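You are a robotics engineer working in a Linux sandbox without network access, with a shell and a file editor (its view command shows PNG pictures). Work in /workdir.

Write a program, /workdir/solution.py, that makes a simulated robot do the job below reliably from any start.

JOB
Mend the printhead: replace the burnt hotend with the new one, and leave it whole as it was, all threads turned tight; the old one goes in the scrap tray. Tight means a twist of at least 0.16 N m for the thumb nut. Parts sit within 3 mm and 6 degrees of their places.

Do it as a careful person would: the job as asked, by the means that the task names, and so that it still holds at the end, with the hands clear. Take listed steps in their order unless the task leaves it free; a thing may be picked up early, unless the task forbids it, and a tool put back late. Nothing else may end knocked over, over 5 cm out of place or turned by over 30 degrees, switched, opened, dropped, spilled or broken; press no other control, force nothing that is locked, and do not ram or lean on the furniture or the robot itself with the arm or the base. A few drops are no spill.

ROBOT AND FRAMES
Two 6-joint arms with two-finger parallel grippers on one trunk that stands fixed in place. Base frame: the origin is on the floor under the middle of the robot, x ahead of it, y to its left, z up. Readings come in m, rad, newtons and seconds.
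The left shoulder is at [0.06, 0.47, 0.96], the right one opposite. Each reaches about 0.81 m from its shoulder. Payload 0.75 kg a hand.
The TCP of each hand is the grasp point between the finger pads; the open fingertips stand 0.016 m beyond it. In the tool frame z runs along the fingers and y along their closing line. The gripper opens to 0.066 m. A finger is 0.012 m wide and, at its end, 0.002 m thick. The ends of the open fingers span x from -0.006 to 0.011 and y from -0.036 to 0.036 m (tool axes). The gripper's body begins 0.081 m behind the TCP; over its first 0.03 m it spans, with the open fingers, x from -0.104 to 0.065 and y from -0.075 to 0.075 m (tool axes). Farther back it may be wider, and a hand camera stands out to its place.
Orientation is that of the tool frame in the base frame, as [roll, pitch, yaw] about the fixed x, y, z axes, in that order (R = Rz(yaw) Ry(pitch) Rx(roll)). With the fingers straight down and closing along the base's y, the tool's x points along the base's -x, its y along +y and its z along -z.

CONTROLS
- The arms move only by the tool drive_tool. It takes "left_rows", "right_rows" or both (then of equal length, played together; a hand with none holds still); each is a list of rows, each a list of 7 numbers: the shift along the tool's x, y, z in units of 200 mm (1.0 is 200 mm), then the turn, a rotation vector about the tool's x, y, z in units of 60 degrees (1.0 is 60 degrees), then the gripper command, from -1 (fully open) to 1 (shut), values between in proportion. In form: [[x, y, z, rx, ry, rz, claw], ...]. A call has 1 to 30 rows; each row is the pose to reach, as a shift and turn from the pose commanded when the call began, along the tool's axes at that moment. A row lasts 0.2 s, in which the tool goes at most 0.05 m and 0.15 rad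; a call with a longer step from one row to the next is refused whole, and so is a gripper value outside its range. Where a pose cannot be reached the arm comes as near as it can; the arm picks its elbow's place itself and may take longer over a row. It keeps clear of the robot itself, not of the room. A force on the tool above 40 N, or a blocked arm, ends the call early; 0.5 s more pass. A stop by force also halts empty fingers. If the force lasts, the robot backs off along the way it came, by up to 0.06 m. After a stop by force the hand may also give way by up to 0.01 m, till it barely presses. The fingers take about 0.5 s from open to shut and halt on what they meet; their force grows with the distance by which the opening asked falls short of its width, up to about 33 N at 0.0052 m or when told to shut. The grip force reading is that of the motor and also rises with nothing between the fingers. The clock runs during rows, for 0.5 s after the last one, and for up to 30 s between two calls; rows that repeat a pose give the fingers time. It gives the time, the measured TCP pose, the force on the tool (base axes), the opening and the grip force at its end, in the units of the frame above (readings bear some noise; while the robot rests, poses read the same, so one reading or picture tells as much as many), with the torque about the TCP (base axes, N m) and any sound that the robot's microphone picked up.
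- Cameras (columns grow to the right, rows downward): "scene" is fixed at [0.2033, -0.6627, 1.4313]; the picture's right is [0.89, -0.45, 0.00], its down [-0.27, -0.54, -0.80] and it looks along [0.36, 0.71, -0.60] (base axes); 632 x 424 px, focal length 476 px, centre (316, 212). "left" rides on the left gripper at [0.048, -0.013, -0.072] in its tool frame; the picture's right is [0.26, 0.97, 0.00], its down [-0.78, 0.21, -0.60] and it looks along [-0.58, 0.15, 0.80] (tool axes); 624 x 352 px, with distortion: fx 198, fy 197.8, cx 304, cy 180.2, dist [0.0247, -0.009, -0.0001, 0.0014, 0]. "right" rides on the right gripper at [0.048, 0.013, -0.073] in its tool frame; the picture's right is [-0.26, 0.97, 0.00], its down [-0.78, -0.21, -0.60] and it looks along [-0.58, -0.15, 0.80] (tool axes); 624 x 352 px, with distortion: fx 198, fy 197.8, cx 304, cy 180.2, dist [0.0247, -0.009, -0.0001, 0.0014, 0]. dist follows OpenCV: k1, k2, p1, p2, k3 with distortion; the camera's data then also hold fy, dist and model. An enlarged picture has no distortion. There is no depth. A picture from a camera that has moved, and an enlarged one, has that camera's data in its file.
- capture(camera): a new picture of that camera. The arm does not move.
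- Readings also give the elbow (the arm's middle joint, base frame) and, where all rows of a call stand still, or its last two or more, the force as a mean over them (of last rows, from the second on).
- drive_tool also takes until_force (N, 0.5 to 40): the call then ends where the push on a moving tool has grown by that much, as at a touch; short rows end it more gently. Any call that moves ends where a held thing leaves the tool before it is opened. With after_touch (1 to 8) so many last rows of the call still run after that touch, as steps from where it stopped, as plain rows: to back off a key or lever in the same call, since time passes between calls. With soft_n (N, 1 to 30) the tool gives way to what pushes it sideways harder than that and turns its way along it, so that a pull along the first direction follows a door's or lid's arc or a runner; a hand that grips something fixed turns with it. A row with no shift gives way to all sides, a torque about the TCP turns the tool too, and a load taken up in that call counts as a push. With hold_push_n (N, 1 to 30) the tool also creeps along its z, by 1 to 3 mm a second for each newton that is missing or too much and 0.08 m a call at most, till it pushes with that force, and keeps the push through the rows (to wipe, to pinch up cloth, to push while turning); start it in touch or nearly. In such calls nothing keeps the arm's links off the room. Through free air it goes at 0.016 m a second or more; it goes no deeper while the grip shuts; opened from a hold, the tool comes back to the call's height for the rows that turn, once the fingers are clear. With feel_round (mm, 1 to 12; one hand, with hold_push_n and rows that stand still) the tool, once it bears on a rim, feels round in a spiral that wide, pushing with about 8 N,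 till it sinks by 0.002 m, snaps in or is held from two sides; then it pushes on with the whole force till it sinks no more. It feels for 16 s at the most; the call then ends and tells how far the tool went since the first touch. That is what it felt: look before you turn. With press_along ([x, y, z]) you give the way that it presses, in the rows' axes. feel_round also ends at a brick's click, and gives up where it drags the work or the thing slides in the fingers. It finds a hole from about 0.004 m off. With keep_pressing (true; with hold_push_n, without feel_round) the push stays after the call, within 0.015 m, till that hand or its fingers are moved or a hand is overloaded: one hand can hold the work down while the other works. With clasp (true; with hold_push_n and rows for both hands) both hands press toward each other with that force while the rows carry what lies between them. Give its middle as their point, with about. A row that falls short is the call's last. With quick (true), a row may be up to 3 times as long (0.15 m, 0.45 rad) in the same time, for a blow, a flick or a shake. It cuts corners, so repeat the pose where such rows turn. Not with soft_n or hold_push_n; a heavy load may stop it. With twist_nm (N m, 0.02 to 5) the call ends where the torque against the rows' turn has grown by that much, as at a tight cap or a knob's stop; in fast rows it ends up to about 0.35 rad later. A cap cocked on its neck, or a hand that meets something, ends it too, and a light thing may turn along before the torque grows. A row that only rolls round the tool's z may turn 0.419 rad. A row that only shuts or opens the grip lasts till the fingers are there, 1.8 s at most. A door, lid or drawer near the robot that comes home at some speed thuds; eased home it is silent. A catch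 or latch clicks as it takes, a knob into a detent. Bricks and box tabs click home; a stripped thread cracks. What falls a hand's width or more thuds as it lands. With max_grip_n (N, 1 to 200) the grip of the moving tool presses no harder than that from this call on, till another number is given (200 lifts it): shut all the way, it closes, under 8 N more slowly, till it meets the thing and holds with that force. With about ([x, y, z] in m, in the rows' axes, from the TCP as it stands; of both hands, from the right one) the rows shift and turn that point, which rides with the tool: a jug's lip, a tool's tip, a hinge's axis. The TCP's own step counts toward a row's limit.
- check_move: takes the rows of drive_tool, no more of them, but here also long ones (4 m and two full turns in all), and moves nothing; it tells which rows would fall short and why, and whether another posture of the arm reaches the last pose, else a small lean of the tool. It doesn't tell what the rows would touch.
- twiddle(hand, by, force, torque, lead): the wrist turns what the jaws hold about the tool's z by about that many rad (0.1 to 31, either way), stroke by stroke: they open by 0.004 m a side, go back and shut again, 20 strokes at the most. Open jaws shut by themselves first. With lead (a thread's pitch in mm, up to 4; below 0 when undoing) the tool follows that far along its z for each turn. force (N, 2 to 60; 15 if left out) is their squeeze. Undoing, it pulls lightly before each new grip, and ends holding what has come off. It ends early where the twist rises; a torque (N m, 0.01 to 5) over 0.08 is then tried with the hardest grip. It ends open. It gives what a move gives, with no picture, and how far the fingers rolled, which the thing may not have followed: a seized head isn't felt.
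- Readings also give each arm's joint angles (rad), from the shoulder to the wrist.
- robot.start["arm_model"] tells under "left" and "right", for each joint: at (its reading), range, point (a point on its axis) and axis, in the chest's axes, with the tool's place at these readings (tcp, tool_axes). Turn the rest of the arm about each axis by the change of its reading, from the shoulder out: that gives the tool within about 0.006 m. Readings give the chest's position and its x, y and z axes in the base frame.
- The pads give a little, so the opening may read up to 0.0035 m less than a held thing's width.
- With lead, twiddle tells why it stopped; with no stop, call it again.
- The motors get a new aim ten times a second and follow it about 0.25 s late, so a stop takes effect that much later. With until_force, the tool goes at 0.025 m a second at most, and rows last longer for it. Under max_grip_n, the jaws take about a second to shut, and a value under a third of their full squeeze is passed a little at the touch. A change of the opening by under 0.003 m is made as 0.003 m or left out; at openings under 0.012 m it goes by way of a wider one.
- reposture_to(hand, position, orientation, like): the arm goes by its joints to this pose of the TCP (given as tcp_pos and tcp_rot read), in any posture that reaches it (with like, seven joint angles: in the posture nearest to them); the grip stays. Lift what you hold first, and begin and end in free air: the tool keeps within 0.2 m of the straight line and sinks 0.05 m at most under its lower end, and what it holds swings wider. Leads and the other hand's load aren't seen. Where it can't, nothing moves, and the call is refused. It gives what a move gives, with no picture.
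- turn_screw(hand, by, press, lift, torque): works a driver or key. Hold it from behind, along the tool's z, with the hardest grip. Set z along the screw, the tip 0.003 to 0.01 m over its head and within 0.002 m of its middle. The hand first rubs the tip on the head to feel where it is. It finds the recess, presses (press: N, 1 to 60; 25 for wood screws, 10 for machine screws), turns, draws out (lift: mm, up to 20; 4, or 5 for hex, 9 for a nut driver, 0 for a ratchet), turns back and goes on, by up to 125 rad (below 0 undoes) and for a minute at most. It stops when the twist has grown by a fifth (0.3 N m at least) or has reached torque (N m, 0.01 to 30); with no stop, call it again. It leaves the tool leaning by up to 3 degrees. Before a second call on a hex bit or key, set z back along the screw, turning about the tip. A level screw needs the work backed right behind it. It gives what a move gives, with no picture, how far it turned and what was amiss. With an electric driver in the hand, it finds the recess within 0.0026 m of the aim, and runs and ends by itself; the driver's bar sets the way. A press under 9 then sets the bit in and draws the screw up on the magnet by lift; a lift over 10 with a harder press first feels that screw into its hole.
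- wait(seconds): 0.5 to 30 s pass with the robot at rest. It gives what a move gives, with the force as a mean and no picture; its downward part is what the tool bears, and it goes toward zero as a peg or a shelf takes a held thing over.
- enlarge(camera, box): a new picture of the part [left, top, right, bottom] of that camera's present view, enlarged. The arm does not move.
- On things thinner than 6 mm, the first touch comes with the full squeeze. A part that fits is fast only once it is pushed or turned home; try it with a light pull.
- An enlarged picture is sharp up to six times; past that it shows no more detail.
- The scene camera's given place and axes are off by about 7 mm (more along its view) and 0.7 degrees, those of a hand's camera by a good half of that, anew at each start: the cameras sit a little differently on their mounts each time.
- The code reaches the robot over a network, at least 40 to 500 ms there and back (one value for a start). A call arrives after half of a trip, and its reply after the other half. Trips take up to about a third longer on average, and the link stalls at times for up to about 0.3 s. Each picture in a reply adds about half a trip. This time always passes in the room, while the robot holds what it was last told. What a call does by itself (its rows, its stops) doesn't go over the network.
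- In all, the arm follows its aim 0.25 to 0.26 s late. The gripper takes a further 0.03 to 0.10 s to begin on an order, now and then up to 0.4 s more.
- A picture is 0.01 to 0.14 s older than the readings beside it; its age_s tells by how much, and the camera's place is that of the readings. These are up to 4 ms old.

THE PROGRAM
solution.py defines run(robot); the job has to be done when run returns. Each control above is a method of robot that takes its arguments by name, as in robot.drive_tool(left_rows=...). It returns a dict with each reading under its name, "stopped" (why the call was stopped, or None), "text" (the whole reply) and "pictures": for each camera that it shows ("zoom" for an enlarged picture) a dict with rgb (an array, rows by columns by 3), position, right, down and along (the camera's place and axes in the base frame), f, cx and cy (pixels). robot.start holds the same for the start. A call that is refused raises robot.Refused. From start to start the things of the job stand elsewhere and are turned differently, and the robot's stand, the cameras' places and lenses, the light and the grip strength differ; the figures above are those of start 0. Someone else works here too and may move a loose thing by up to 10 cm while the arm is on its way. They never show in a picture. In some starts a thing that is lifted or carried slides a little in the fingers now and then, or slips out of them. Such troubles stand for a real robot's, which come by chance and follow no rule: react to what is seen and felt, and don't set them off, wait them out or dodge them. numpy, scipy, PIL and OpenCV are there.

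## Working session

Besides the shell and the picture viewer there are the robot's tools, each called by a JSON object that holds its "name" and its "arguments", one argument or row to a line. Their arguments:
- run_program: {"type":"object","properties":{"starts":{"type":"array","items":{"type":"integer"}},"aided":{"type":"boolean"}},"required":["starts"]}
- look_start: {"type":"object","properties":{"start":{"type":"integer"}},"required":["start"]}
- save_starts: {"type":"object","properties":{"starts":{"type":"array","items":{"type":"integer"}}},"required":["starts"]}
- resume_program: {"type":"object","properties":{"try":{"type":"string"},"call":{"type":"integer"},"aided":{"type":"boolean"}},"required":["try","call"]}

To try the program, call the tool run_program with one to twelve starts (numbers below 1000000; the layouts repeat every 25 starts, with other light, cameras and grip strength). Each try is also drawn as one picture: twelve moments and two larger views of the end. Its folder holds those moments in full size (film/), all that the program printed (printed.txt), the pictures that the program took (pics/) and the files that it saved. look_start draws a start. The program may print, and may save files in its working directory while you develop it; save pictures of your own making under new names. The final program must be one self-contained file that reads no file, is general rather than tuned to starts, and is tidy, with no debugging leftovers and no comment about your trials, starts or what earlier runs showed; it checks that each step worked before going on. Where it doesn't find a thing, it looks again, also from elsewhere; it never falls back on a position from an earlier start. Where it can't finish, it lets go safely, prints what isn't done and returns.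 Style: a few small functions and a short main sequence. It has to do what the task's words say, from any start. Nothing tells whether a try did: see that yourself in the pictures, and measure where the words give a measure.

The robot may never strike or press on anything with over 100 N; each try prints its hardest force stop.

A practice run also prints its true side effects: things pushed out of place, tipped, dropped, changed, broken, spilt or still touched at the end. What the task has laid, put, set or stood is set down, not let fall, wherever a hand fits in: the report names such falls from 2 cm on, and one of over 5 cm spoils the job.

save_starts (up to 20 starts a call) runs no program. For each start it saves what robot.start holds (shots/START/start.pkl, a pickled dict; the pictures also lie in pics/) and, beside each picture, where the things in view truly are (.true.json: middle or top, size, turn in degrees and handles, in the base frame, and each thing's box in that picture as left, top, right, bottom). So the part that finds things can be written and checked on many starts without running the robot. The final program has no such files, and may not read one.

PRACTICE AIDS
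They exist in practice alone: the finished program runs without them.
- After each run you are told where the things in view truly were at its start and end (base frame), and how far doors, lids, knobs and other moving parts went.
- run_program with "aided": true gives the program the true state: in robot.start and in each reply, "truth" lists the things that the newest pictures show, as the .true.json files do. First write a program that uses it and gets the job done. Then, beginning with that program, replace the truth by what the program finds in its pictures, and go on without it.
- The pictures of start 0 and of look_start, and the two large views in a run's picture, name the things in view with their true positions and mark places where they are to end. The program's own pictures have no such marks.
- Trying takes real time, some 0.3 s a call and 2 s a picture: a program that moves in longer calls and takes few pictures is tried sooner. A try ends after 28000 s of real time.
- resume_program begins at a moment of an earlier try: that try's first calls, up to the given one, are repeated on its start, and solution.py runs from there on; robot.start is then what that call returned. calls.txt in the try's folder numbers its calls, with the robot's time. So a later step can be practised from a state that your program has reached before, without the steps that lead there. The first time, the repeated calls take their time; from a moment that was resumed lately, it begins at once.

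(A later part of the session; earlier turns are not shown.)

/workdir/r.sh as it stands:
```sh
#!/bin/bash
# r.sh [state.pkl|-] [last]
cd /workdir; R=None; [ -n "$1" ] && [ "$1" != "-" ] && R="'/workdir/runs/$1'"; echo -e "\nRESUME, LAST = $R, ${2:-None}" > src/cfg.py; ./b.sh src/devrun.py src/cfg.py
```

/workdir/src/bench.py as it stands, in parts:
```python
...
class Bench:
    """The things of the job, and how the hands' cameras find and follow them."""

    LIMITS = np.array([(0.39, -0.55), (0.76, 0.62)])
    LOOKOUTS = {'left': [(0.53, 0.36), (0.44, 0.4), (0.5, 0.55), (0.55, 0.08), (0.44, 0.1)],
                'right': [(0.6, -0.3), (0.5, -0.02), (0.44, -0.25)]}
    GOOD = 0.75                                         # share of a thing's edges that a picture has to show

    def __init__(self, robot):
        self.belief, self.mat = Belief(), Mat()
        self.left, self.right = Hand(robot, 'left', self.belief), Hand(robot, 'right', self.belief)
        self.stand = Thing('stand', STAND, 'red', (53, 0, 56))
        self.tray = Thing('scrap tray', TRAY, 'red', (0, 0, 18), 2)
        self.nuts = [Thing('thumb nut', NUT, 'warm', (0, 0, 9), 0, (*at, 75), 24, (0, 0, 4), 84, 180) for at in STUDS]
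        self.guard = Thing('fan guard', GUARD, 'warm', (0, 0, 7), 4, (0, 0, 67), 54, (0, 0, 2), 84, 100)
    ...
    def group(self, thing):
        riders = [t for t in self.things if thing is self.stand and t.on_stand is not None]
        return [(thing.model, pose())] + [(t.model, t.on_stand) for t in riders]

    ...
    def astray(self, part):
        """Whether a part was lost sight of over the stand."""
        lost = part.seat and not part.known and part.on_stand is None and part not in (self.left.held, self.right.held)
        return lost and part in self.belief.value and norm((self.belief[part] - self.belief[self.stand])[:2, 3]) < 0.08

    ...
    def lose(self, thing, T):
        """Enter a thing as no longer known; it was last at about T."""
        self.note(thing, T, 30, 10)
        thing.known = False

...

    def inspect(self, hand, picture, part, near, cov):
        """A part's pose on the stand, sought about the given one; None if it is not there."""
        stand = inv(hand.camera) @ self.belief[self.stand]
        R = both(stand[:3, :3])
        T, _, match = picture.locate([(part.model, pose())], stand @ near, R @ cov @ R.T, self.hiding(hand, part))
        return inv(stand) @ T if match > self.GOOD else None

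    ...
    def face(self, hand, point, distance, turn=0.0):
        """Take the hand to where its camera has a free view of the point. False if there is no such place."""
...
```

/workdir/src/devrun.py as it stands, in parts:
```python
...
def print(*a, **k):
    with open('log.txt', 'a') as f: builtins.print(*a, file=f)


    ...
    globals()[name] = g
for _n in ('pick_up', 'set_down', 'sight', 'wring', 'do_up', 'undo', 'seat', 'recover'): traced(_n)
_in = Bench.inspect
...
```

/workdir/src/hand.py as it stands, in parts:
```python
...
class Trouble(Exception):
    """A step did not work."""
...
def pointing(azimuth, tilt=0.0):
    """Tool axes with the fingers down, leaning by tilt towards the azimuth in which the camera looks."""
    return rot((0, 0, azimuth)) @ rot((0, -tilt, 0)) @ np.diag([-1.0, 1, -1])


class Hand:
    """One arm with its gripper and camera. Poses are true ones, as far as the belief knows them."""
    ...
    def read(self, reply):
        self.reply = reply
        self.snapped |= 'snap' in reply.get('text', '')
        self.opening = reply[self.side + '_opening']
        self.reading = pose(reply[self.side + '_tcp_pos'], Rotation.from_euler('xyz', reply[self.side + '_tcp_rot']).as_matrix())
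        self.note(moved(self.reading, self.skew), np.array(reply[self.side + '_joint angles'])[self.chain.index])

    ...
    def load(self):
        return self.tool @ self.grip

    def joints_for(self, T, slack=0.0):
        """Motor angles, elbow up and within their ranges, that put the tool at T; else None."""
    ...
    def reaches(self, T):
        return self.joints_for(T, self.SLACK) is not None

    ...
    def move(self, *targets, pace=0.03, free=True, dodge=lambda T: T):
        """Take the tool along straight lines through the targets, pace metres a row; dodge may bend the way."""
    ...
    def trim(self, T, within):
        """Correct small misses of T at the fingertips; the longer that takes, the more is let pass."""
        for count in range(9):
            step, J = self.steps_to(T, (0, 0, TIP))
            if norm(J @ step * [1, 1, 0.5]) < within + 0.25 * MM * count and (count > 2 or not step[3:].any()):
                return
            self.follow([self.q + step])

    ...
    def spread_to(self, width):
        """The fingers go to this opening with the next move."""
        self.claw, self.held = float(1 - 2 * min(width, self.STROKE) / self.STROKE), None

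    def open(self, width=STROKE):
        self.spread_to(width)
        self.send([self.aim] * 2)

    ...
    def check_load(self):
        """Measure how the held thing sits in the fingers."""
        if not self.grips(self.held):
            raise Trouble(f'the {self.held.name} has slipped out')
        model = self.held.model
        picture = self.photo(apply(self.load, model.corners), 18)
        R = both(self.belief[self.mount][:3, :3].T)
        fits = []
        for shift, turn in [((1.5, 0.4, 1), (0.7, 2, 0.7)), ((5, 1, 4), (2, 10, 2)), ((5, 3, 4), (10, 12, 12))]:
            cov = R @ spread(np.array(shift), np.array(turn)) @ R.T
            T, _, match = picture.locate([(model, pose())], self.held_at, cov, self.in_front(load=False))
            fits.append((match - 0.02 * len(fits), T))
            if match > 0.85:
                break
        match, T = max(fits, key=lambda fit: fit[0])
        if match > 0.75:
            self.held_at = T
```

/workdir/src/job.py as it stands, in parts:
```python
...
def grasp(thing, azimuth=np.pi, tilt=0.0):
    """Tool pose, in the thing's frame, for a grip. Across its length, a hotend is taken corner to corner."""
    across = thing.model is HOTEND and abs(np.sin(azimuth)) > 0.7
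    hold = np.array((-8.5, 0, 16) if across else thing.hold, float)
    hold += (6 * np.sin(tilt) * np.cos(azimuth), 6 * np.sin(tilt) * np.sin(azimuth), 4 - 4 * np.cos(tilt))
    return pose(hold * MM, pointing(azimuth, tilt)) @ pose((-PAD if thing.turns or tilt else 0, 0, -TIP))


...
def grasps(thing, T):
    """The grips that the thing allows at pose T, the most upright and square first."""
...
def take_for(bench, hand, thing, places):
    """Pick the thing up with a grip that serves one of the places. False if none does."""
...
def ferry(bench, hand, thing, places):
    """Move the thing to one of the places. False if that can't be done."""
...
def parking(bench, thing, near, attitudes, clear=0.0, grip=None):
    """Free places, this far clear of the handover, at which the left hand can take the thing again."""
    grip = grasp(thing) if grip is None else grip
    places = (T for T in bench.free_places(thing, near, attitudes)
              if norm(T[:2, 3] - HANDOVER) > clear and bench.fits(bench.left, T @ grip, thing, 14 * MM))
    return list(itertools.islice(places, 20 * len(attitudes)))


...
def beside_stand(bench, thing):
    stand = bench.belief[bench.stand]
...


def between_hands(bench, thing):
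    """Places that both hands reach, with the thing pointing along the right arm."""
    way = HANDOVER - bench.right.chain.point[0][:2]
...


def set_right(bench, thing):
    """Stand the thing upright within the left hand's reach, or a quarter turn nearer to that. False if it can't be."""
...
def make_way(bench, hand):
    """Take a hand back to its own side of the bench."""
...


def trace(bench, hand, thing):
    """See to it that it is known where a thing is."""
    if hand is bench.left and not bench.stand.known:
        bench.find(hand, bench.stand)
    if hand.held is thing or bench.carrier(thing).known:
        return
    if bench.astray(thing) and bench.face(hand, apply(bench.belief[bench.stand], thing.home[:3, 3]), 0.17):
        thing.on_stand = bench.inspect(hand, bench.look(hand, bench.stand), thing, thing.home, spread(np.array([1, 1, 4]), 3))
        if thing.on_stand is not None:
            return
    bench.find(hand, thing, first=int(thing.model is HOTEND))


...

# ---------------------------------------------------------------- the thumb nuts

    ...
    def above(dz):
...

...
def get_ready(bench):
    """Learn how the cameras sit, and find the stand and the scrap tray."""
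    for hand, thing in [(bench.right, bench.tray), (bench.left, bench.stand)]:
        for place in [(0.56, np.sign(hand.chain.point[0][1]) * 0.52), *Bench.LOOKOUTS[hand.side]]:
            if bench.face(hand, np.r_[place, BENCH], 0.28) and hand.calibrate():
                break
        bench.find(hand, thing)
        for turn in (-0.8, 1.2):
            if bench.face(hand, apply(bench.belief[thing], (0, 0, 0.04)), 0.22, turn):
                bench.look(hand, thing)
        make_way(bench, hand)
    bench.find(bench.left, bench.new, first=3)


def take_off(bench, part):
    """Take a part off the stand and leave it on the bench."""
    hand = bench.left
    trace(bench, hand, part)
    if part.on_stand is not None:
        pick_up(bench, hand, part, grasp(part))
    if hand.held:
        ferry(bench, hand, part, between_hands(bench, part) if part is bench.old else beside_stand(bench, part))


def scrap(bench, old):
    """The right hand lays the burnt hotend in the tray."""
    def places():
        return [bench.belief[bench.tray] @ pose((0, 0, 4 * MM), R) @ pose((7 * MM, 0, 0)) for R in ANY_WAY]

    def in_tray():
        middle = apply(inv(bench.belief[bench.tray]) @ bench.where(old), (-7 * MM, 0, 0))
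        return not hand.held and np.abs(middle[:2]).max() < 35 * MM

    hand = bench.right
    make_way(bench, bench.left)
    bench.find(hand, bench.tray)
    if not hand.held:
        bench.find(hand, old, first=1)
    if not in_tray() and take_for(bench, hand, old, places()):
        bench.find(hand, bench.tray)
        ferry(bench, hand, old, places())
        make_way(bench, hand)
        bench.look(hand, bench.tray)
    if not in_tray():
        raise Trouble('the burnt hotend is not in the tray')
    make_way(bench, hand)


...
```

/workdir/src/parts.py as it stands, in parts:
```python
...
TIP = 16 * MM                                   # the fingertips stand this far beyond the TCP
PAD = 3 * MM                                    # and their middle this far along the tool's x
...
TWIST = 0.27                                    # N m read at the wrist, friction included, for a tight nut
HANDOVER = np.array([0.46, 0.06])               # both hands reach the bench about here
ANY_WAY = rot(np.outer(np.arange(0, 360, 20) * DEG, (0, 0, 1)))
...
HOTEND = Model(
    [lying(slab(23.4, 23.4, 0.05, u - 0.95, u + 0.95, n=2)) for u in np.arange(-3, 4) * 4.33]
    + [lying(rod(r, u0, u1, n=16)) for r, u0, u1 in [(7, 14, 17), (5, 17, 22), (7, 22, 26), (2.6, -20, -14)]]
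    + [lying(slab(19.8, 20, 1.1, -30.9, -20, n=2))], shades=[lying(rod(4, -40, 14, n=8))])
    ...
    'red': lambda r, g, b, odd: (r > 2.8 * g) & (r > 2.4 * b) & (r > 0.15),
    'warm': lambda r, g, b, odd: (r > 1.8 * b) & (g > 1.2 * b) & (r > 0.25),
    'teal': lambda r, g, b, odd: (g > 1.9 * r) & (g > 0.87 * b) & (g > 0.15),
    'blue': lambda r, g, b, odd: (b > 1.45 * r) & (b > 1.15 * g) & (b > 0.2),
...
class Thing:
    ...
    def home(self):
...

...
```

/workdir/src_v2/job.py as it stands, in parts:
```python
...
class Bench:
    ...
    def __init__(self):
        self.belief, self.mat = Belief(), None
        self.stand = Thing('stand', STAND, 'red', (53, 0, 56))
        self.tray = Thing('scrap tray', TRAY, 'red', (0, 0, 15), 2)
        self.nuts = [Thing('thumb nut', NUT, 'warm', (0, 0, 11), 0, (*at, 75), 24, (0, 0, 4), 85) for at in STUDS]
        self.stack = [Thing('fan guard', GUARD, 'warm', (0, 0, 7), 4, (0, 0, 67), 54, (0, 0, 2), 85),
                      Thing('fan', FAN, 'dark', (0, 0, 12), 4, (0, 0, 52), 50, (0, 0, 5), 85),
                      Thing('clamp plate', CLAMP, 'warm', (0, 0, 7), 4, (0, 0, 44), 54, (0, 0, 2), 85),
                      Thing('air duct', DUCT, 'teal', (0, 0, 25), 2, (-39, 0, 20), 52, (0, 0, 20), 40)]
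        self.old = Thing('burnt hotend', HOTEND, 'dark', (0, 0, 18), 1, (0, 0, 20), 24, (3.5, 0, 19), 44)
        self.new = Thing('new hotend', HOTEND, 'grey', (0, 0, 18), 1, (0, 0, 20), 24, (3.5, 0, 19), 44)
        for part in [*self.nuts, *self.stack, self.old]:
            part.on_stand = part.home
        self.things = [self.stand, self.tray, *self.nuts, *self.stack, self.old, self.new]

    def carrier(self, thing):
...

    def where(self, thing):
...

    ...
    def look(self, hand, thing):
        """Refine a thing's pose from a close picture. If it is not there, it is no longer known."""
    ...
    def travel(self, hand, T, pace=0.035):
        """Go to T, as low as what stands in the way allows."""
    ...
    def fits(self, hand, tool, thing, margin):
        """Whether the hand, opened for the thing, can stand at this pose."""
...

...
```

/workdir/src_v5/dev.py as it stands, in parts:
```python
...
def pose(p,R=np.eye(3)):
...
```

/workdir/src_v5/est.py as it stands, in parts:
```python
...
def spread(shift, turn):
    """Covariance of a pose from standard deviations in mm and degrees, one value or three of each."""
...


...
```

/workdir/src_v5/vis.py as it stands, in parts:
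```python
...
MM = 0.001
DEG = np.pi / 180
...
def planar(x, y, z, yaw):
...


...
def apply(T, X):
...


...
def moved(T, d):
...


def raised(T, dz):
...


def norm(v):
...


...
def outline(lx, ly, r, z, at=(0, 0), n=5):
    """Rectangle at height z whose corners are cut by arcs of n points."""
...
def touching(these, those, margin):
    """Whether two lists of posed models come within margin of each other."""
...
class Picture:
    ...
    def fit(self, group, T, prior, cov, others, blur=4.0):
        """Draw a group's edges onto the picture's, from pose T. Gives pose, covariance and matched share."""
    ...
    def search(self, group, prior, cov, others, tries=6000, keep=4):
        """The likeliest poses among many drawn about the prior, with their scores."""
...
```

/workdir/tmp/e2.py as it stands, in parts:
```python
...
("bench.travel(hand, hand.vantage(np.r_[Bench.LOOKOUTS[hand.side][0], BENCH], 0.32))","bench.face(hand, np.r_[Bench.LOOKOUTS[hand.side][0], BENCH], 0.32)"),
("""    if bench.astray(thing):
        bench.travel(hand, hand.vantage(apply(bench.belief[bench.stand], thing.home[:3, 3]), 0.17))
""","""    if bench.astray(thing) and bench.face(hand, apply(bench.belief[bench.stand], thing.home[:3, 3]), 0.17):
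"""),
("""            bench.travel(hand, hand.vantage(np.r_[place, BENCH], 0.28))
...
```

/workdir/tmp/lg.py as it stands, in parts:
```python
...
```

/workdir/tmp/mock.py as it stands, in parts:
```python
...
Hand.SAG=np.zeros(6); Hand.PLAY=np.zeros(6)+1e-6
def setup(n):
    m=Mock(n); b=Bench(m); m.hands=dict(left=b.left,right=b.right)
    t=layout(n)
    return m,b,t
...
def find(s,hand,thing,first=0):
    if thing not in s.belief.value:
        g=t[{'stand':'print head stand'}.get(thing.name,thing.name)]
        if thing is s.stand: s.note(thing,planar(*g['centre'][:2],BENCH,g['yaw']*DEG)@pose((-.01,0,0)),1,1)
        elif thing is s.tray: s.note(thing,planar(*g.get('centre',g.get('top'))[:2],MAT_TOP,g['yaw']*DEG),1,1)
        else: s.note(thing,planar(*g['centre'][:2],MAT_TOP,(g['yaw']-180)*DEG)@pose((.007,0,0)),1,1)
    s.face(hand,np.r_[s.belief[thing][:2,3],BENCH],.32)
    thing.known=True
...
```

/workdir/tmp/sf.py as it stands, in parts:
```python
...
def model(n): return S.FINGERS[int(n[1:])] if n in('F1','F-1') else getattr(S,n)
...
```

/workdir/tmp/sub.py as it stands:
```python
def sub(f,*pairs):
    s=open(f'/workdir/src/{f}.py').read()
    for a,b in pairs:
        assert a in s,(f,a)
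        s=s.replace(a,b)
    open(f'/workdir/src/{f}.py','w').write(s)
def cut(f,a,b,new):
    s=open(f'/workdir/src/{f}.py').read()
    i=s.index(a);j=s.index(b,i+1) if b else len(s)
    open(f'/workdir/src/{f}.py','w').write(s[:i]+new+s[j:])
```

```bash
cd /workdir && cat > tmp/e3.py <<'E'
from sub import *
sub('parts',("""    'warm': lambda r, g, b, odd: (r > 1.8 * b) & (g > 1.2 * b) & (r > 0.25),
""","""    'orange': lambda r, g, b, odd: (r > 1.8 * b) & (g > 1.2 * b) & (r > 0.25) & (g < 0.65 * r),
    'yellow': lambda r, g, b, odd: (r > 1.8 * b) & (g > 1.2 * b) & (r > 0.25) & (g > 0.65 * r),
"""))
sub('bench',("NUT, 'warm'","NUT, 'yellow'"),("GUARD, 'warm'","GUARD, 'yellow'"),("CLAMP, 'warm'","CLAMP, 'orange'"),
("GOOD = 0.75 ","GOOD = 0.7  "))
sub('hand',("""            fits.append((match - 0.02 * len(fits), T))
            if match > 0.85:
                break
        match, T = max(fits, key=lambda fit: fit[0])
        if match > 0.75:
""","""            fits.append((match - 0.07 * len(fits), match, T))
            if match > 0.85:
                break
        _, match, T = max(fits, key=lambda fit: fit[0])
        if match > 0.7:
"""))
cut('job','def trace(','# ---------------------------------------------------------------- the thumb nuts','''def rake(bench, hand, thing, away=None):
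    """With the shut fingertips on its top, drag a thing some way from a point, or else towards the shoulder."""
    def touch(tilt, dz):
        spot = apply(bench.where(thing), np.array(thing.patch) * MM)
        spot[2] = max(spot[2], min(apply(bench.where(thing), thing.model.corners)[:, 2].max(), spot[2] + 8 * MM)) + dz
        x, y, _ = spot - hand.chain.point[0]
        return pose(spot, pointing(np.arctan2(y, x), tilt)) @ planar(0, 0, 0, np.pi / 2) @ pose((-PAD, 0, -TIP))

    tilt = next((a for a in np.arange(0, 60, 5) * DEG if hand.reaches(touch(a, 30 * MM))), 60 * DEG)
    hand.spread_to(20 * MM)
    bench.travel(hand, touch(tilt, 30 * MM))
    bench.look(hand, thing)
    hand.spread_to(0)
    hand.move(touch(tilt, 8 * MM), pace=0.008)
    hand.trim(touch(tilt, 8 * MM), 2 * MM)
    start = touch(tilt, -12 * MM)
    way = (hand.chain.point[0] - start[:3, 3] if away is None else start[:3, 3] - away) * (1, 1, 0)
    end = pose(way / norm(way) * RAKE) @ start
    hand.move(start, end, raised(end, 50 * MM), pace=0.005, free=False)
    hand.open()
    bench.lose(thing, bench.where(thing))
    bench.find(hand, thing)


def reach_stand(bench):
    """Find the stand and, if it has been put too far off, draw it in till the hand can work upright on it."""
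    hand = bench.left
    if not bench.stand.known:
        bench.find(hand, bench.stand)
    for _ in range(6):
        if all(hand.reaches(raised(bench.belief[bench.stand] @ nut.home @ grasp(nut), 25 * MM)) for nut in bench.nuts):
            return
        if hand.held:
            ferry(bench, hand, hand.held, beside_stand(bench, hand.held))
        rake(bench, hand, bench.stand)


def trace(bench, thing):
    """See to it that the left hand knows where a thing is."""
    hand = bench.left
    reach_stand(bench)
    if hand.held is thing or bench.carrier(thing).known:
        return
    if bench.astray(thing) and bench.face(hand, apply(bench.belief[bench.stand], thing.home[:3, 3]), 0.17):
        thing.on_stand = bench.inspect(hand, bench.look(hand, bench.stand), thing, thing.home, spread(np.array([1, 1, 4]), 3))
        if thing.on_stand is not None:
            return
    bench.find(hand, thing, first=3 * (thing.model is HOTEND))


def clear_round(bench, thing):
    """Move one of the loose parts that hem a thing in. False if none can be moved."""
    loose = [t for t in [*bench.covers, bench.new] if t is not thing and t.known and t.on_stand is None]
    return any(ferry(bench, bench.left, t, beside_stand(bench, t)) for t in loose
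               if touching([(t.model, bench.where(t))], [(thing.model, bench.where(thing))], 20 * MM))


def pass_across(bench, thing):
    """The right hand moves a thing towards the left one."""
    hand = bench.right
    make_way(bench, bench.left)
    if not hand.held:
        bench.find(hand, thing, first=1)
    if take_for(bench, hand, thing, parking(bench, thing, HANDOVER, ANY_WAY)):
        ferry(bench, hand, thing, parking(bench, thing, HANDOVER, ANY_WAY))
    else:
        rake(bench, hand, thing)
    make_way(bench, hand)
    bench.find(bench.left, thing)


def bring_near(bench, thing):
    """Get a thing to where the left hand can take it from above."""
    hand = bench.left
    for _ in range(8):
        if bench.right.held:
            pass_across(bench, thing)
        trace(bench, thing)
        T = bench.where(thing)
        if not hand.held and T[2, 2] > 0.8 and bench.fits(hand, T @ grasp(thing), thing, 3 * MM):
            return
        if set_right(bench, thing) or clear_round(bench, thing):
            continue
        if T[1, 3] < 0:
            pass_across(bench, thing)
        else:
            far = norm((T[:3, 3] - hand.chain.point[0])[:2]) > 0.65
            rake(bench, hand, thing, None if far else bench.belief[bench.stand][:3, 3])
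    raise Trouble(f'the left hand cannot get hold of the {thing.name}')


''')
sub('job',("trace(bench, hand, part)","trace(bench, part)"),
("""    if not in_tray() and take_for(bench, hand, old, places()):
        bench.find(hand, bench.tray)
        ferry(bench, hand, old, places())
        make_way(bench, hand)
        bench.look(hand, bench.tray)
""","""    if not in_tray() and take_for(bench, hand, old, places()):
        bench.face(hand, bench.belief[bench.tray][:3, 3], 0.28)
        bench.look(hand, bench.tray)
        ferry(bench, hand, old, places())
    elif not in_tray():
        make_way(bench, hand)
        bench.find(bench.left, old)
        ferry(bench, bench.left, old, between_hands(bench, old))
"""),
("""    make_way(bench, bench.left)
    bench.find(hand, bench.tray)
    if not hand.held:
        bench.find(hand, old, first=1)
""","""    make_way(bench, bench.left)
    if not bench.tray.known:
        bench.find(hand, bench.tray)
    if not hand.held:
        bench.find(hand, old, first=1)
"""))
sub('parts',("HANDOVER = ","RAKE = 30 * MM                                  # how far a thing is dragged at a time\nHANDOVER = "))
sub('devrun',("'pick_up', 'set_down',","'pick_up', 'rake', 'set_down',"))
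E
PYTHONPATH=tmp python3 tmp/e3.py; ./r.sh 029_start6/state_9.pkl 10; grep "checkpoint 9 " runs/029_start6/log.txt;  grep "checkpoint 14 " runs/029_start7/log.txt; grep "checkpoint 3 " runs/029_start7/log.txt; sed -n '/^def scrap/,/^def put_on/p' src/job.py
cat > tmp/q3.py <<'E'
from mock import *
for n in range(25):
    m,b,t=setup(n)
    if 'print head stand' not in t: continue
    b.find(b.left,b.stand)
    q=[b.left.joints_for(raised(b.belief[b.stand]@nut.home@grasp(nut),25*MM)) for nut in b.nuts]
    print(n,round(min(x[2] for x in q),2),end='; ')
E
cd tmp; sed -i 's/^def setup(n):/def setup(n):\n    global t/' mock.py; python3 q3.py
```

```text
== checkpoint 9 call 231 time 460.3 cpu 32 01:01:56
== checkpoint 14 call 417 time 816.3 cpu 51 01:08:10
== checkpoint 3 call 120 time 293.5 cpu 15 00:59:19
def scrap(bench, old):
    """The right hand lays the burnt hotend in the tray."""
    def places():
        return [bench.belief[bench.tray] @ pose((0, 0, 4 * MM), R) @ pose((7 * MM, 0, 0)) for R in ANY_WAY]

    def in_tray():
        middle = apply(inv(bench.belief[bench.tray]) @ bench.where(old), (-7 * MM, 0, 0))
        return not hand.held and np.abs(middle[:2]).max() < 35 * MM

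    hand = bench.right
    make_way(bench, bench.left)
    if not bench.tray.known:
        bench.find(hand, bench.tray)
    if not hand.held:
        bench.find(hand, old, first=1)
    if not in_tray() and take_for(bench, hand, old, places()):
        bench.face(hand, bench.belief[bench.tray][:3, 3], 0.28)
        bench.look(hand, bench.tray)
        ferry(bench, hand, old, places())
    elif not in_tray():
        make_way(bench, hand)
        bench.find(bench.left, old)
        ferry(bench, bench.left, old, between_hands(bench, old))
    if not in_tray():
        raise Trouble('the burnt hotend is not in the tray')
    make_way(bench, hand)


def put_on(bench, part):
0 1.59; 1 1.07; 2 1.44; 3 1.41; 4 1.53; 5 0.89; 6 1.37; 7 0.88; 8 0.98; 9 1.36; 10 1.11; 11 1.38; 12 1.64; 13 1.34; 14 1.41; 15 1.61; 16 1.35; 17 1.27; 18 1.16; 19 1.14; 20 1.25; 21 0.71; 22 1.07; 23 1.15; 24 1.36; 
```

```bash
cd /workdir && cat > tmp/e4.py <<'E'
from sub import *
sub('job',("""        bench.face(hand, bench.belief[bench.tray][:3, 3], 0.28)
        bench.look(hand, bench.tray)
        ferry(bench, hand, old, places())
""","""        bench.revisit(hand, bench.tray, 0.28)
        ferry(bench, hand, old, places())
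        bench.revisit(hand, bench.tray, 0.28)
"""),
("""            if bench.face(hand, apply(bench.belief[thing], (0, 0, 0.04)), 0.22, turn):
                bench.look(hand, thing)
""","""            bench.revisit(hand, thing, 0.22, turn)
"""),
("""    if bench.astray(thing) and bench.face(hand, apply(bench.belief[bench.stand], thing.home[:3, 3]), 0.17):
        thing.on_stand = bench.inspect(hand, bench.look(hand, bench.stand), thing, thing.home, spread(np.array([1, 1, 4]), 3))
""","""    if bench.astray(thing):
        picture = bench.revisit(hand, bench.stand, 0.18)
        thing.on_stand = bench.inspect(hand, picture, thing, thing.home, spread(np.array([1, 1, 4]), 3))
"""))
sub('bench',("    def inspect(self",'''    def revisit(self, hand, thing, distance, turn=0.0):
        """Go and look at a thing from this distance."""
        self.face(hand, apply(self.belief[thing], (0, 0, thing.height / 2)), distance, turn)
        return self.look(hand, thing)

    def inspect(self'''))
E
PYTHONPATH=tmp python3 tmp/e4.py; ./r.sh 029_start6/state_9.pkl 10
```

```text
(no output)
```

{"name": "resume_program", "arguments": {
  "try": "029_start6",
  "call": 231,
  "aided": true
}}

```text
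start 6: the program ran to its end; ended at 600 s after 47 calls; force stops 4, the hardest at 40 N; side effects: none; picture: runs/030_start6/film.png
truly, at the start (base frame, m): print head stand middle [0.501, 0.302, 0.782], turned -84.0 degrees; new hotend middle [0.653, 0.049, 0.76], turned 92.0 degrees; clamp plate middle [0.5, 0.312, 0.788], turned -84.0 degrees; heat sink fan middle [0.5, 0.312, 0.799], turned -84.0 degrees; fan guard middle [0.5, 0.312, 0.811], turned -84.0 degrees; air duct middle [0.495, 0.35, 0.776], turned -84.0 degrees; thumb nut middle [0.522, 0.294, 0.821], turned -84.0 degrees; thumb nut middle [0.478, 0.329, 0.821], turned -84.0 degrees; scrap tray top [0.651, -0.333, 0.752], turned -90.0 degrees; print head board middle [0.582, -0.138, 0.744], turned -90.0 degrees
truly, at the end (base frame, m): print head stand middle [0.5, 0.302, 0.782], turned -85.0 degrees; new hotend middle [0.709, 0.088, 0.76], turned 94.0 degrees; clamp plate middle [0.585, 0.426, 0.744], turned -84.0 degrees; heat sink fan middle [0.464, 0.484, 0.747], turned -84.0 degrees; fan guard middle [0.605, 0.336, 0.744], turned -84.0 degrees; air duct middle [0.537, 0.19, 0.755], turned -84.0 degrees; thumb nut middle [0.451, 0.423, 0.746], turned -92.0 degrees; thumb nut middle [0.51, 0.422, 0.746], turned -56.0 degrees; burnt hotend middle [0.645, -0.331, 0.764], turned 158.0 degrees; scrap tray top [0.651, -0.334, 0.752], turned -90.0 degrees; scrap tray middle [0.651, -0.334, 0.763], turned -90.0 degrees; print head board middle [0.582, -0.138, 0.744], turned -90.0 degrees; print head leaflet middle [0.857, -0.13, 0.873], turned -90.0 degrees; control board leaflet middle [1.072, 0.075, 0.873], turned -90.0 degrees
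CRASH 278 Stopped('out of reach')
```

```bash
cd /workdir && grep -v "> recover" runs/030_start6/log.txt | cut -c1-260 | head -30; python3 tmp/lg.py 030_start6 242 262 "new hot"; python3 - <<'E'
import pickle
m=pickle.load(open('/workdir/shots/0/start.pkl','rb'))['arm_model']['left']; print(m['range']); print(m['point'])
L=pickle.load(open('/workdir/runs/030_start6/log.pkl','rb'))
for n,name,k,r in L:
    if name=='drive_tool' and 242<=n<=262: print(n,r['left_joint angles'])
E
```

```text
=== 9 put_on new hotend
> pick_up call 231 t=0 left new hotend
  match 233 new hotend 0.07 [10.65 18.53 -0.53] [ 0.48 -0.08  1.63] f=711
  match 233 new hotend 0.08 [10.82 19.82  2.39] [ 0.15 -0.27  1.07] f=711
  match 233 new hotend 0.19 [30.3  38.68  0.21] [ 0.19 -0.1   9.4 ] f=711
Trying again: the new hotend is not where it was.
  survey 240 new hotend [array([710., 101., 764.])]
  match 241 new hotend 0.93 [-0.29  0.13  0.4 ] [-0.14 -0.02  0.08] f=903
  recognise 241 new hotend [710. 101. 764.] True 0 [([0.709, 0.088, 0.76], 90)]
> rake call 241 t=485.5 left new hotend
  match 243 new hotend 0.82 [-1.29 -0.89 -2.21] [ 0.09  0.22 -0.09] f=573
  # 246 ['stopped in row 5 (left hand): the force on the tool passed its limit at 40 N (the readings are from after the stop); the commanded pose is now the measured one']
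Trying again: stopped in row 5 (left hand): the force on the tool passed its limit at 40 N (the readings are from after the stop); the commanded pose is now the measured one.
> rake call 250 t=517.8 left new hotend
  match 252 new hotend 0.88 [-0.6   0.11 -0.82] [-0.    0.13 -0.05] f=552
  # 255 ['stopped in row 5 (left hand): the force on the tool passed its limit at 40 N (the readings are from after the stop); the commanded pose is now the measured one']
Trying again: stopped in row 5 (left hand): the force on the tool passed its limit at 40 N (the readings are from after the stop); the commanded pose is now the measured one.
> rake call 259 t=542.9 left new hotend
  match 261 new hotend 0.84 [ 0.03  0.14 -0.5 ] [ 0.03  0.03 -0.01] f=560
  # 262 ['stopped in row 5 (left hand): the force on the tool passed its limit at 40 N (the readings are from after the stop); the commanded pose is now the measured one']
Trying again: stopped in row 5 (left hand): the force on the tool passed its limit at 40 N (the readings are from after the stop); the commanded pose is now the measured one.
> rake call 266 t=562.9 left new hotend
  match 268 new hotend 0.87 [-0.36  0.04 -0.24] [ 0.04  0.07 -0.01] f=551
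  # 270 ['left hand out of reach, approached as far as the arm can: row 2 (row 2: joint 2 at its end (1 is at the shoulder); short by 0.006 m and 0.017 rad)']
Trying again: out of reach.
> rake call 274 t=585.6 left new hotend
  # 275 ['left hand out of reach, approached as far as the arm can: row 2 (row 2: joint 2 at its end (1 is at the shoulder); short by 0.011 m and 0.017 rad)']
  # 276 ['stopped in row 2 (left hand): the force on the tool passed its limit at 40 N (the readings are from after the stop); the commanded pose is now the measured one']
Traceback (most recent call last):
  File "solution.py", line 1714, in run
242 16 0.4 [701.7  94.4 830.4] j6 -1.559 op 0.0199 0.0 F [-6.9, 5.0, -0.2]  ([0.709, 0.088, 0.76], 94.0)
244 8 1.0 [701.4  87.8 829.3] j6 -1.546 op 0.0 25.9 F [-21.2, 11.9, 5.2]  ([0.709, 0.088, 0.76], 94.0)
245 5 1.0 [698.7  89.4 816.4] j6 -1.543 op 0.0 25.7 F [1.3, -1.5, 3.6]  ([0.709, 0.088, 0.76], 94.0)
246 5 1.0 [701.6  88.9 826.8] j6 -1.538 op 0.0 25.7 F [-1.8, 0.8, 0.1] stopped in row 5 (left hand): the force on the too ([0.709, 0.088, 0.76], 94.0)
247 9 1.0 [702.6  87.3 893.4] j6 -1.541 op 0.0 0.1 F [10.5, -6.3, 0.4]  ([0.709, 0.088, 0.76], 94.0)
248 2 -1.0 [702.4  87.2 893.3] j6 -1.541 op 0.0659 0.1 F [8.1, -4.5, -1.2]  ([0.709, 0.088, 0.76], 94.0)
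249 2 -1.0 [ 586.  -307.6  988.6] j6 0.061 op 0.0659 0.0 F [-6.9, -1.0, -3.1]  ([0.709, 0.088, 0.76], 94.0)
250 2 -1.0 [ 586.1 -307.6  988.7] j6 0.061 op 0.0659 0.0 F [-6.0, -2.5, -2.4]  ([0.709, 0.088, 0.76], 94.0)
251 6 0.4 [700.   87.9 842.2] j6 -1.548 op 0.0204 0.2 F [-16.2, 9.2, 1.2]  ([0.709, 0.088, 0.76], 94.0)
253 10 1.0 [704.5  87.5 837.7] j6 -1.541 op 0.0 23.7 F [-22.3, 13.3, 6.9]  ([0.709, 0.088, 0.76], 94.0)
254 5 1.0 [699.1  88.1 825. ] j6 -1.553 op 0.0 23.2 F [-26.1, 14.9, 7.0]  ([0.709, 0.088, 0.76], 94.0)
255 5 1.0 [703.4  87.6 833.9] j6 -1.55 op 0.0 0.0 F [-1.5, 1.7, 1.2] stopped in row 5 (left hand): the force on the too ([0.709, 0.088, 0.76], 94.0)
256 8 1.0 [701.3  89.3 868.5] j6 -1.541 op 0.0 0.0 F [17.6, -8.7, -1.4]  ([0.709, 0.088, 0.76], 94.0)
257 2 -1.0 [700.9  89.6 868. ] j6 -1.538 op 0.0659 0.0 F [8.9, -4.7, -1.1]  ([0.709, 0.088, 0.76], 94.0)
258 2 -1.0 [ 586.5 -307.4  989.2] j6 0.061 op 0.0659 0.0 F [-0.5, -0.8, -0.2]  ([0.709, 0.088, 0.76], 94.0)
259 2 -1.0 [ 586.5 -307.4  989.2] j6 0.061 op 0.0659 0.0 F [-0.6, -0.1, -0.6]  ([0.709, 0.088, 0.76], 94.0)
260 7 0.4 [698.8  90.7 827.7] j6 -1.552 op 0.0202 0.0 F [5.0, -2.0, 0.5]  ([0.709, 0.088, 0.76], 94.0)
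262 8 1.0 [702.5  89.1 836.3] j6 -1.552 op 0.0 0.0 F [-12.6, 8.2, -0.2] stopped in row 5 (left hand): the force on the too ([0.709, 0.088, 0.76], 94.0)
[[-3.05433, 3.05433], [-1.81514, 1.22173], [0.0, 0.0], [0.03491, 3.10669], [-3.05433, 3.05433], [-1.8326, 2.19911], [-3.05433, 3.05433]]
[[0.06, 0.47, -0.048], [0.06, 0.47, 0.0], [0.06, 0.47, 0.0], [0.0319, 0.468, 0.3046], [0.2286, 0.4819, 0.2709], [0.3269, 0.4889, 0.2541], [0.326, 0.4888, 0.1494]]
242 [0.524, 1.169, 0.0, 0.602, 0.04, 0.518, -1.559]
244 [0.532, 1.173, 0.0, 0.616, 0.038, 0.471, -1.546]
245 [0.532, 1.18, 0.0, 0.639, 0.038, 0.454, -1.543]
246 [0.532, 1.175, 0.0, 0.621, 0.035, 0.463, -1.538]
247 [0.531, 1.089, 0.0, 0.576, 0.04, 0.583, -1.541]
248 [0.531, 1.089, 0.0, 0.576, 0.04, 0.583, -1.541]
249 [0.532, 1.089, 0.0, 0.576, 0.04, 0.583, -1.541]
250 [0.532, 1.087, 0.0, 0.578, 0.04, 0.583, -1.541]
251 [0.532, 1.154, 0.0, 0.604, 0.038, 0.518, -1.548]
253 [0.531, 1.171, 0.0, 0.597, 0.037, 0.482, -1.541]
254 [0.532, 1.175, 0.0, 0.621, 0.047, 0.478, -1.553]
255 [0.529, 1.171, 0.0, 0.607, 0.056, 0.471, -1.55]
256 [0.529, 1.117, 0.0, 0.588, 0.044, 0.565, -1.541]
257 [0.531, 1.115, 0.0, 0.593, 0.038, 0.564, -1.538]
258 [0.531, 1.115, 0.0, 0.593, 0.038, 0.564, -1.538]
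259 [0.531, 1.115, 0.0, 0.593, 0.038, 0.564, -1.538]
260 [0.531, 1.173, 0.0, 0.604, 0.035, 0.518, -1.552]
262 [0.531, 1.168, 0.0, 0.599, 0.031, 0.501, -1.552]
```

```bash
cd /workdir/tmp && cat > q4.py <<'E'
from mock import *
import mock
for n in range(25):
    m,b,t=setup(n)
    if any(k not in t for k in('print head stand','print head board','new hotend','scrap tray')): continue
    g=t['print head board'];b.mat.rim=(apply(planar(*g['centre'],g['yaw']*DEG),outline(540,300,1,0,n=2)*MM)[:,:2]/MM).astype(np.float32)
    b.find(b.left,b.stand); b.find(b.left,b.new); T=b.where(b.new); out=[]
    for sl in (15,30,37,45):
        Hand.SLACK=np.array([10,2,sl,60,14,20])*1e-2
        g=next((g for g in grasps(b.new,T) if b.fits(b.left,T@g,b.new,3*MM)),None)
        out.append(None if g is None else (round(np.arccos(-g[2,2])/DEG),*b.left.joints_for(T@g)[1:3].round(2).tolist()))
    print(n,round(norm((apply(T,(-.0085,0,0))-b.left.chain.point[0])[:2]),3),out)
E
python3 q4.py; python3 - <<'E'
import pickle,glob,re,numpy as np
for d in sorted(glob.glob('/workdir/runs/029*')):
    L={n:r for n,name,k,r in pickle.load(open(d+'/log.pkl','rb')) if name=='drive_tool'}
    t=open(d+'/log.txt').read(); out=[]
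    for pat,s in[(r'load (\d+) new hotend','left'),(r'right burnt hotend\n(?:.*\n){2}  load (\d+)','right')]:
        m=re.search(pat,t)
        if m: n=int(m.group(1))-3; out.append(np.round(L[n if n in L else n+1][s+'_joint angles'],2)[[1,3]].tolist())
    print(d[-7:],out,end='; ')
E
```

```text
0 0.725 [(45, 1.17, 0.74), (45, 1.17, 0.74), (45, 1.17, 0.74), (50, 1.14, 0.86)]
1 0.725 [(45, 1.16, 0.76), (45, 1.16, 0.76), (45, 1.16, 0.76), (50, 1.13, 0.88)]
3 0.725 [(45, 1.17, 0.76), (45, 1.17, 0.76), (45, 1.17, 0.76), (50, 1.13, 0.88)]
4 0.722 [(45, 1.16, 0.77), (45, 1.16, 0.77), (45, 1.16, 0.77), (45, 1.15, 0.79)]
5 0.722 [(45, 1.15, 0.79), (45, 1.15, 0.79), (45, 1.15, 0.79), (45, 1.15, 0.79)]
6 0.726 [(45, 1.18, 0.72), (45, 1.18, 0.72), (45, 1.18, 0.72), (50, 1.15, 0.85)]
7 0.71 [(35, 1.19, 0.62), (40, 1.13, 0.79), (40, 1.13, 0.79), (40, 1.13, 0.79)]
8 0.73 [(50, 1.18, 0.78), (50, 1.18, 0.78), (50, 1.18, 0.78), (50, 1.18, 0.78)]
9 0.725 [(45, 1.16, 0.76), (45, 1.16, 0.76), (45, 1.16, 0.76), (50, 1.13, 0.88)]
10 0.727 [(45, 1.18, 0.73), (45, 1.18, 0.73), (45, 1.18, 0.73), (50, 1.16, 0.82)]
11 0.726 [(45, 1.18, 0.72), (45, 1.18, 0.72), (45, 1.18, 0.72), (50, 1.14, 0.85)]
12 0.716 [(40, 1.17, 0.7), (40, 1.17, 0.7), (40, 1.17, 0.7), (45, 1.12, 0.85)]
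13 0.728 [(45, 1.19, 0.7), (45, 1.19, 0.7), (45, 1.19, 0.7), (50, 1.15, 0.83)]
14 0.724 [(45, 1.17, 0.75), (45, 1.17, 0.75), (45, 1.17, 0.75), (50, 1.13, 0.87)]
15 0.729 [(45, 1.19, 0.7), (45, 1.19, 0.7), (45, 1.19, 0.7), (50, 1.17, 0.81)]
16 0.735 [(50, 1.19, 0.76), (50, 1.19, 0.76), (50, 1.19, 0.76), (50, 1.18, 0.78)]
17 0.721 [(40, 1.19, 0.66), (40, 1.19, 0.66), (45, 1.15, 0.79), (45, 1.15, 0.79)]
18 0.726 [(45, 1.18, 0.73), (45, 1.18, 0.73), (45, 1.18, 0.73), (50, 1.16, 0.82)]
19 0.72 [(40, 1.19, 0.66), (40, 1.19, 0.66), (45, 1.15, 0.79), (45, 1.15, 0.79)]
20 0.724 [(45, 1.17, 0.74), (45, 1.17, 0.74), (45, 1.17, 0.74), (50, 1.14, 0.86)]
21 0.718 [(40, 1.19, 0.66), (40, 1.19, 0.66), (45, 1.14, 0.82), (45, 1.14, 0.82)]
22 0.725 [(45, 1.16, 0.76), (45, 1.16, 0.76), (45, 1.16, 0.76), (50, 1.13, 0.88)]
23 0.707 [(35, 1.19, 0.62), (35, 1.18, 0.65), (40, 1.12, 0.8), (40, 1.12, 0.8)]
24 0.716 [(40, 1.17, 0.7), (40, 1.17, 0.7), (40, 1.17, 0.7), (45, 1.12, 0.85)]
start10 [[1.18, 0.72], [1.12, 0.69]]; start12 [[1.16, 0.72], [1.16, 0.62]]; start13 [[1.15, 0.78], [1.14, 0.65]]; start14 [[1.16, 0.78], [1.14, 0.62]]; start15 [[1.18, 0.73], [1.17, 0.56]]; start16 [[1.19, 0.7], [1.14, 0.69]]; _start6 [[1.12, 0.68]]; _start7 [[1.18, 0.65], [1.18, 0.61]]; _start8 [[1.18, 0.78], [1.12, 0.69]]; _start9 [[1.14, 0.8], [1.18, 0.56]]; 
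```

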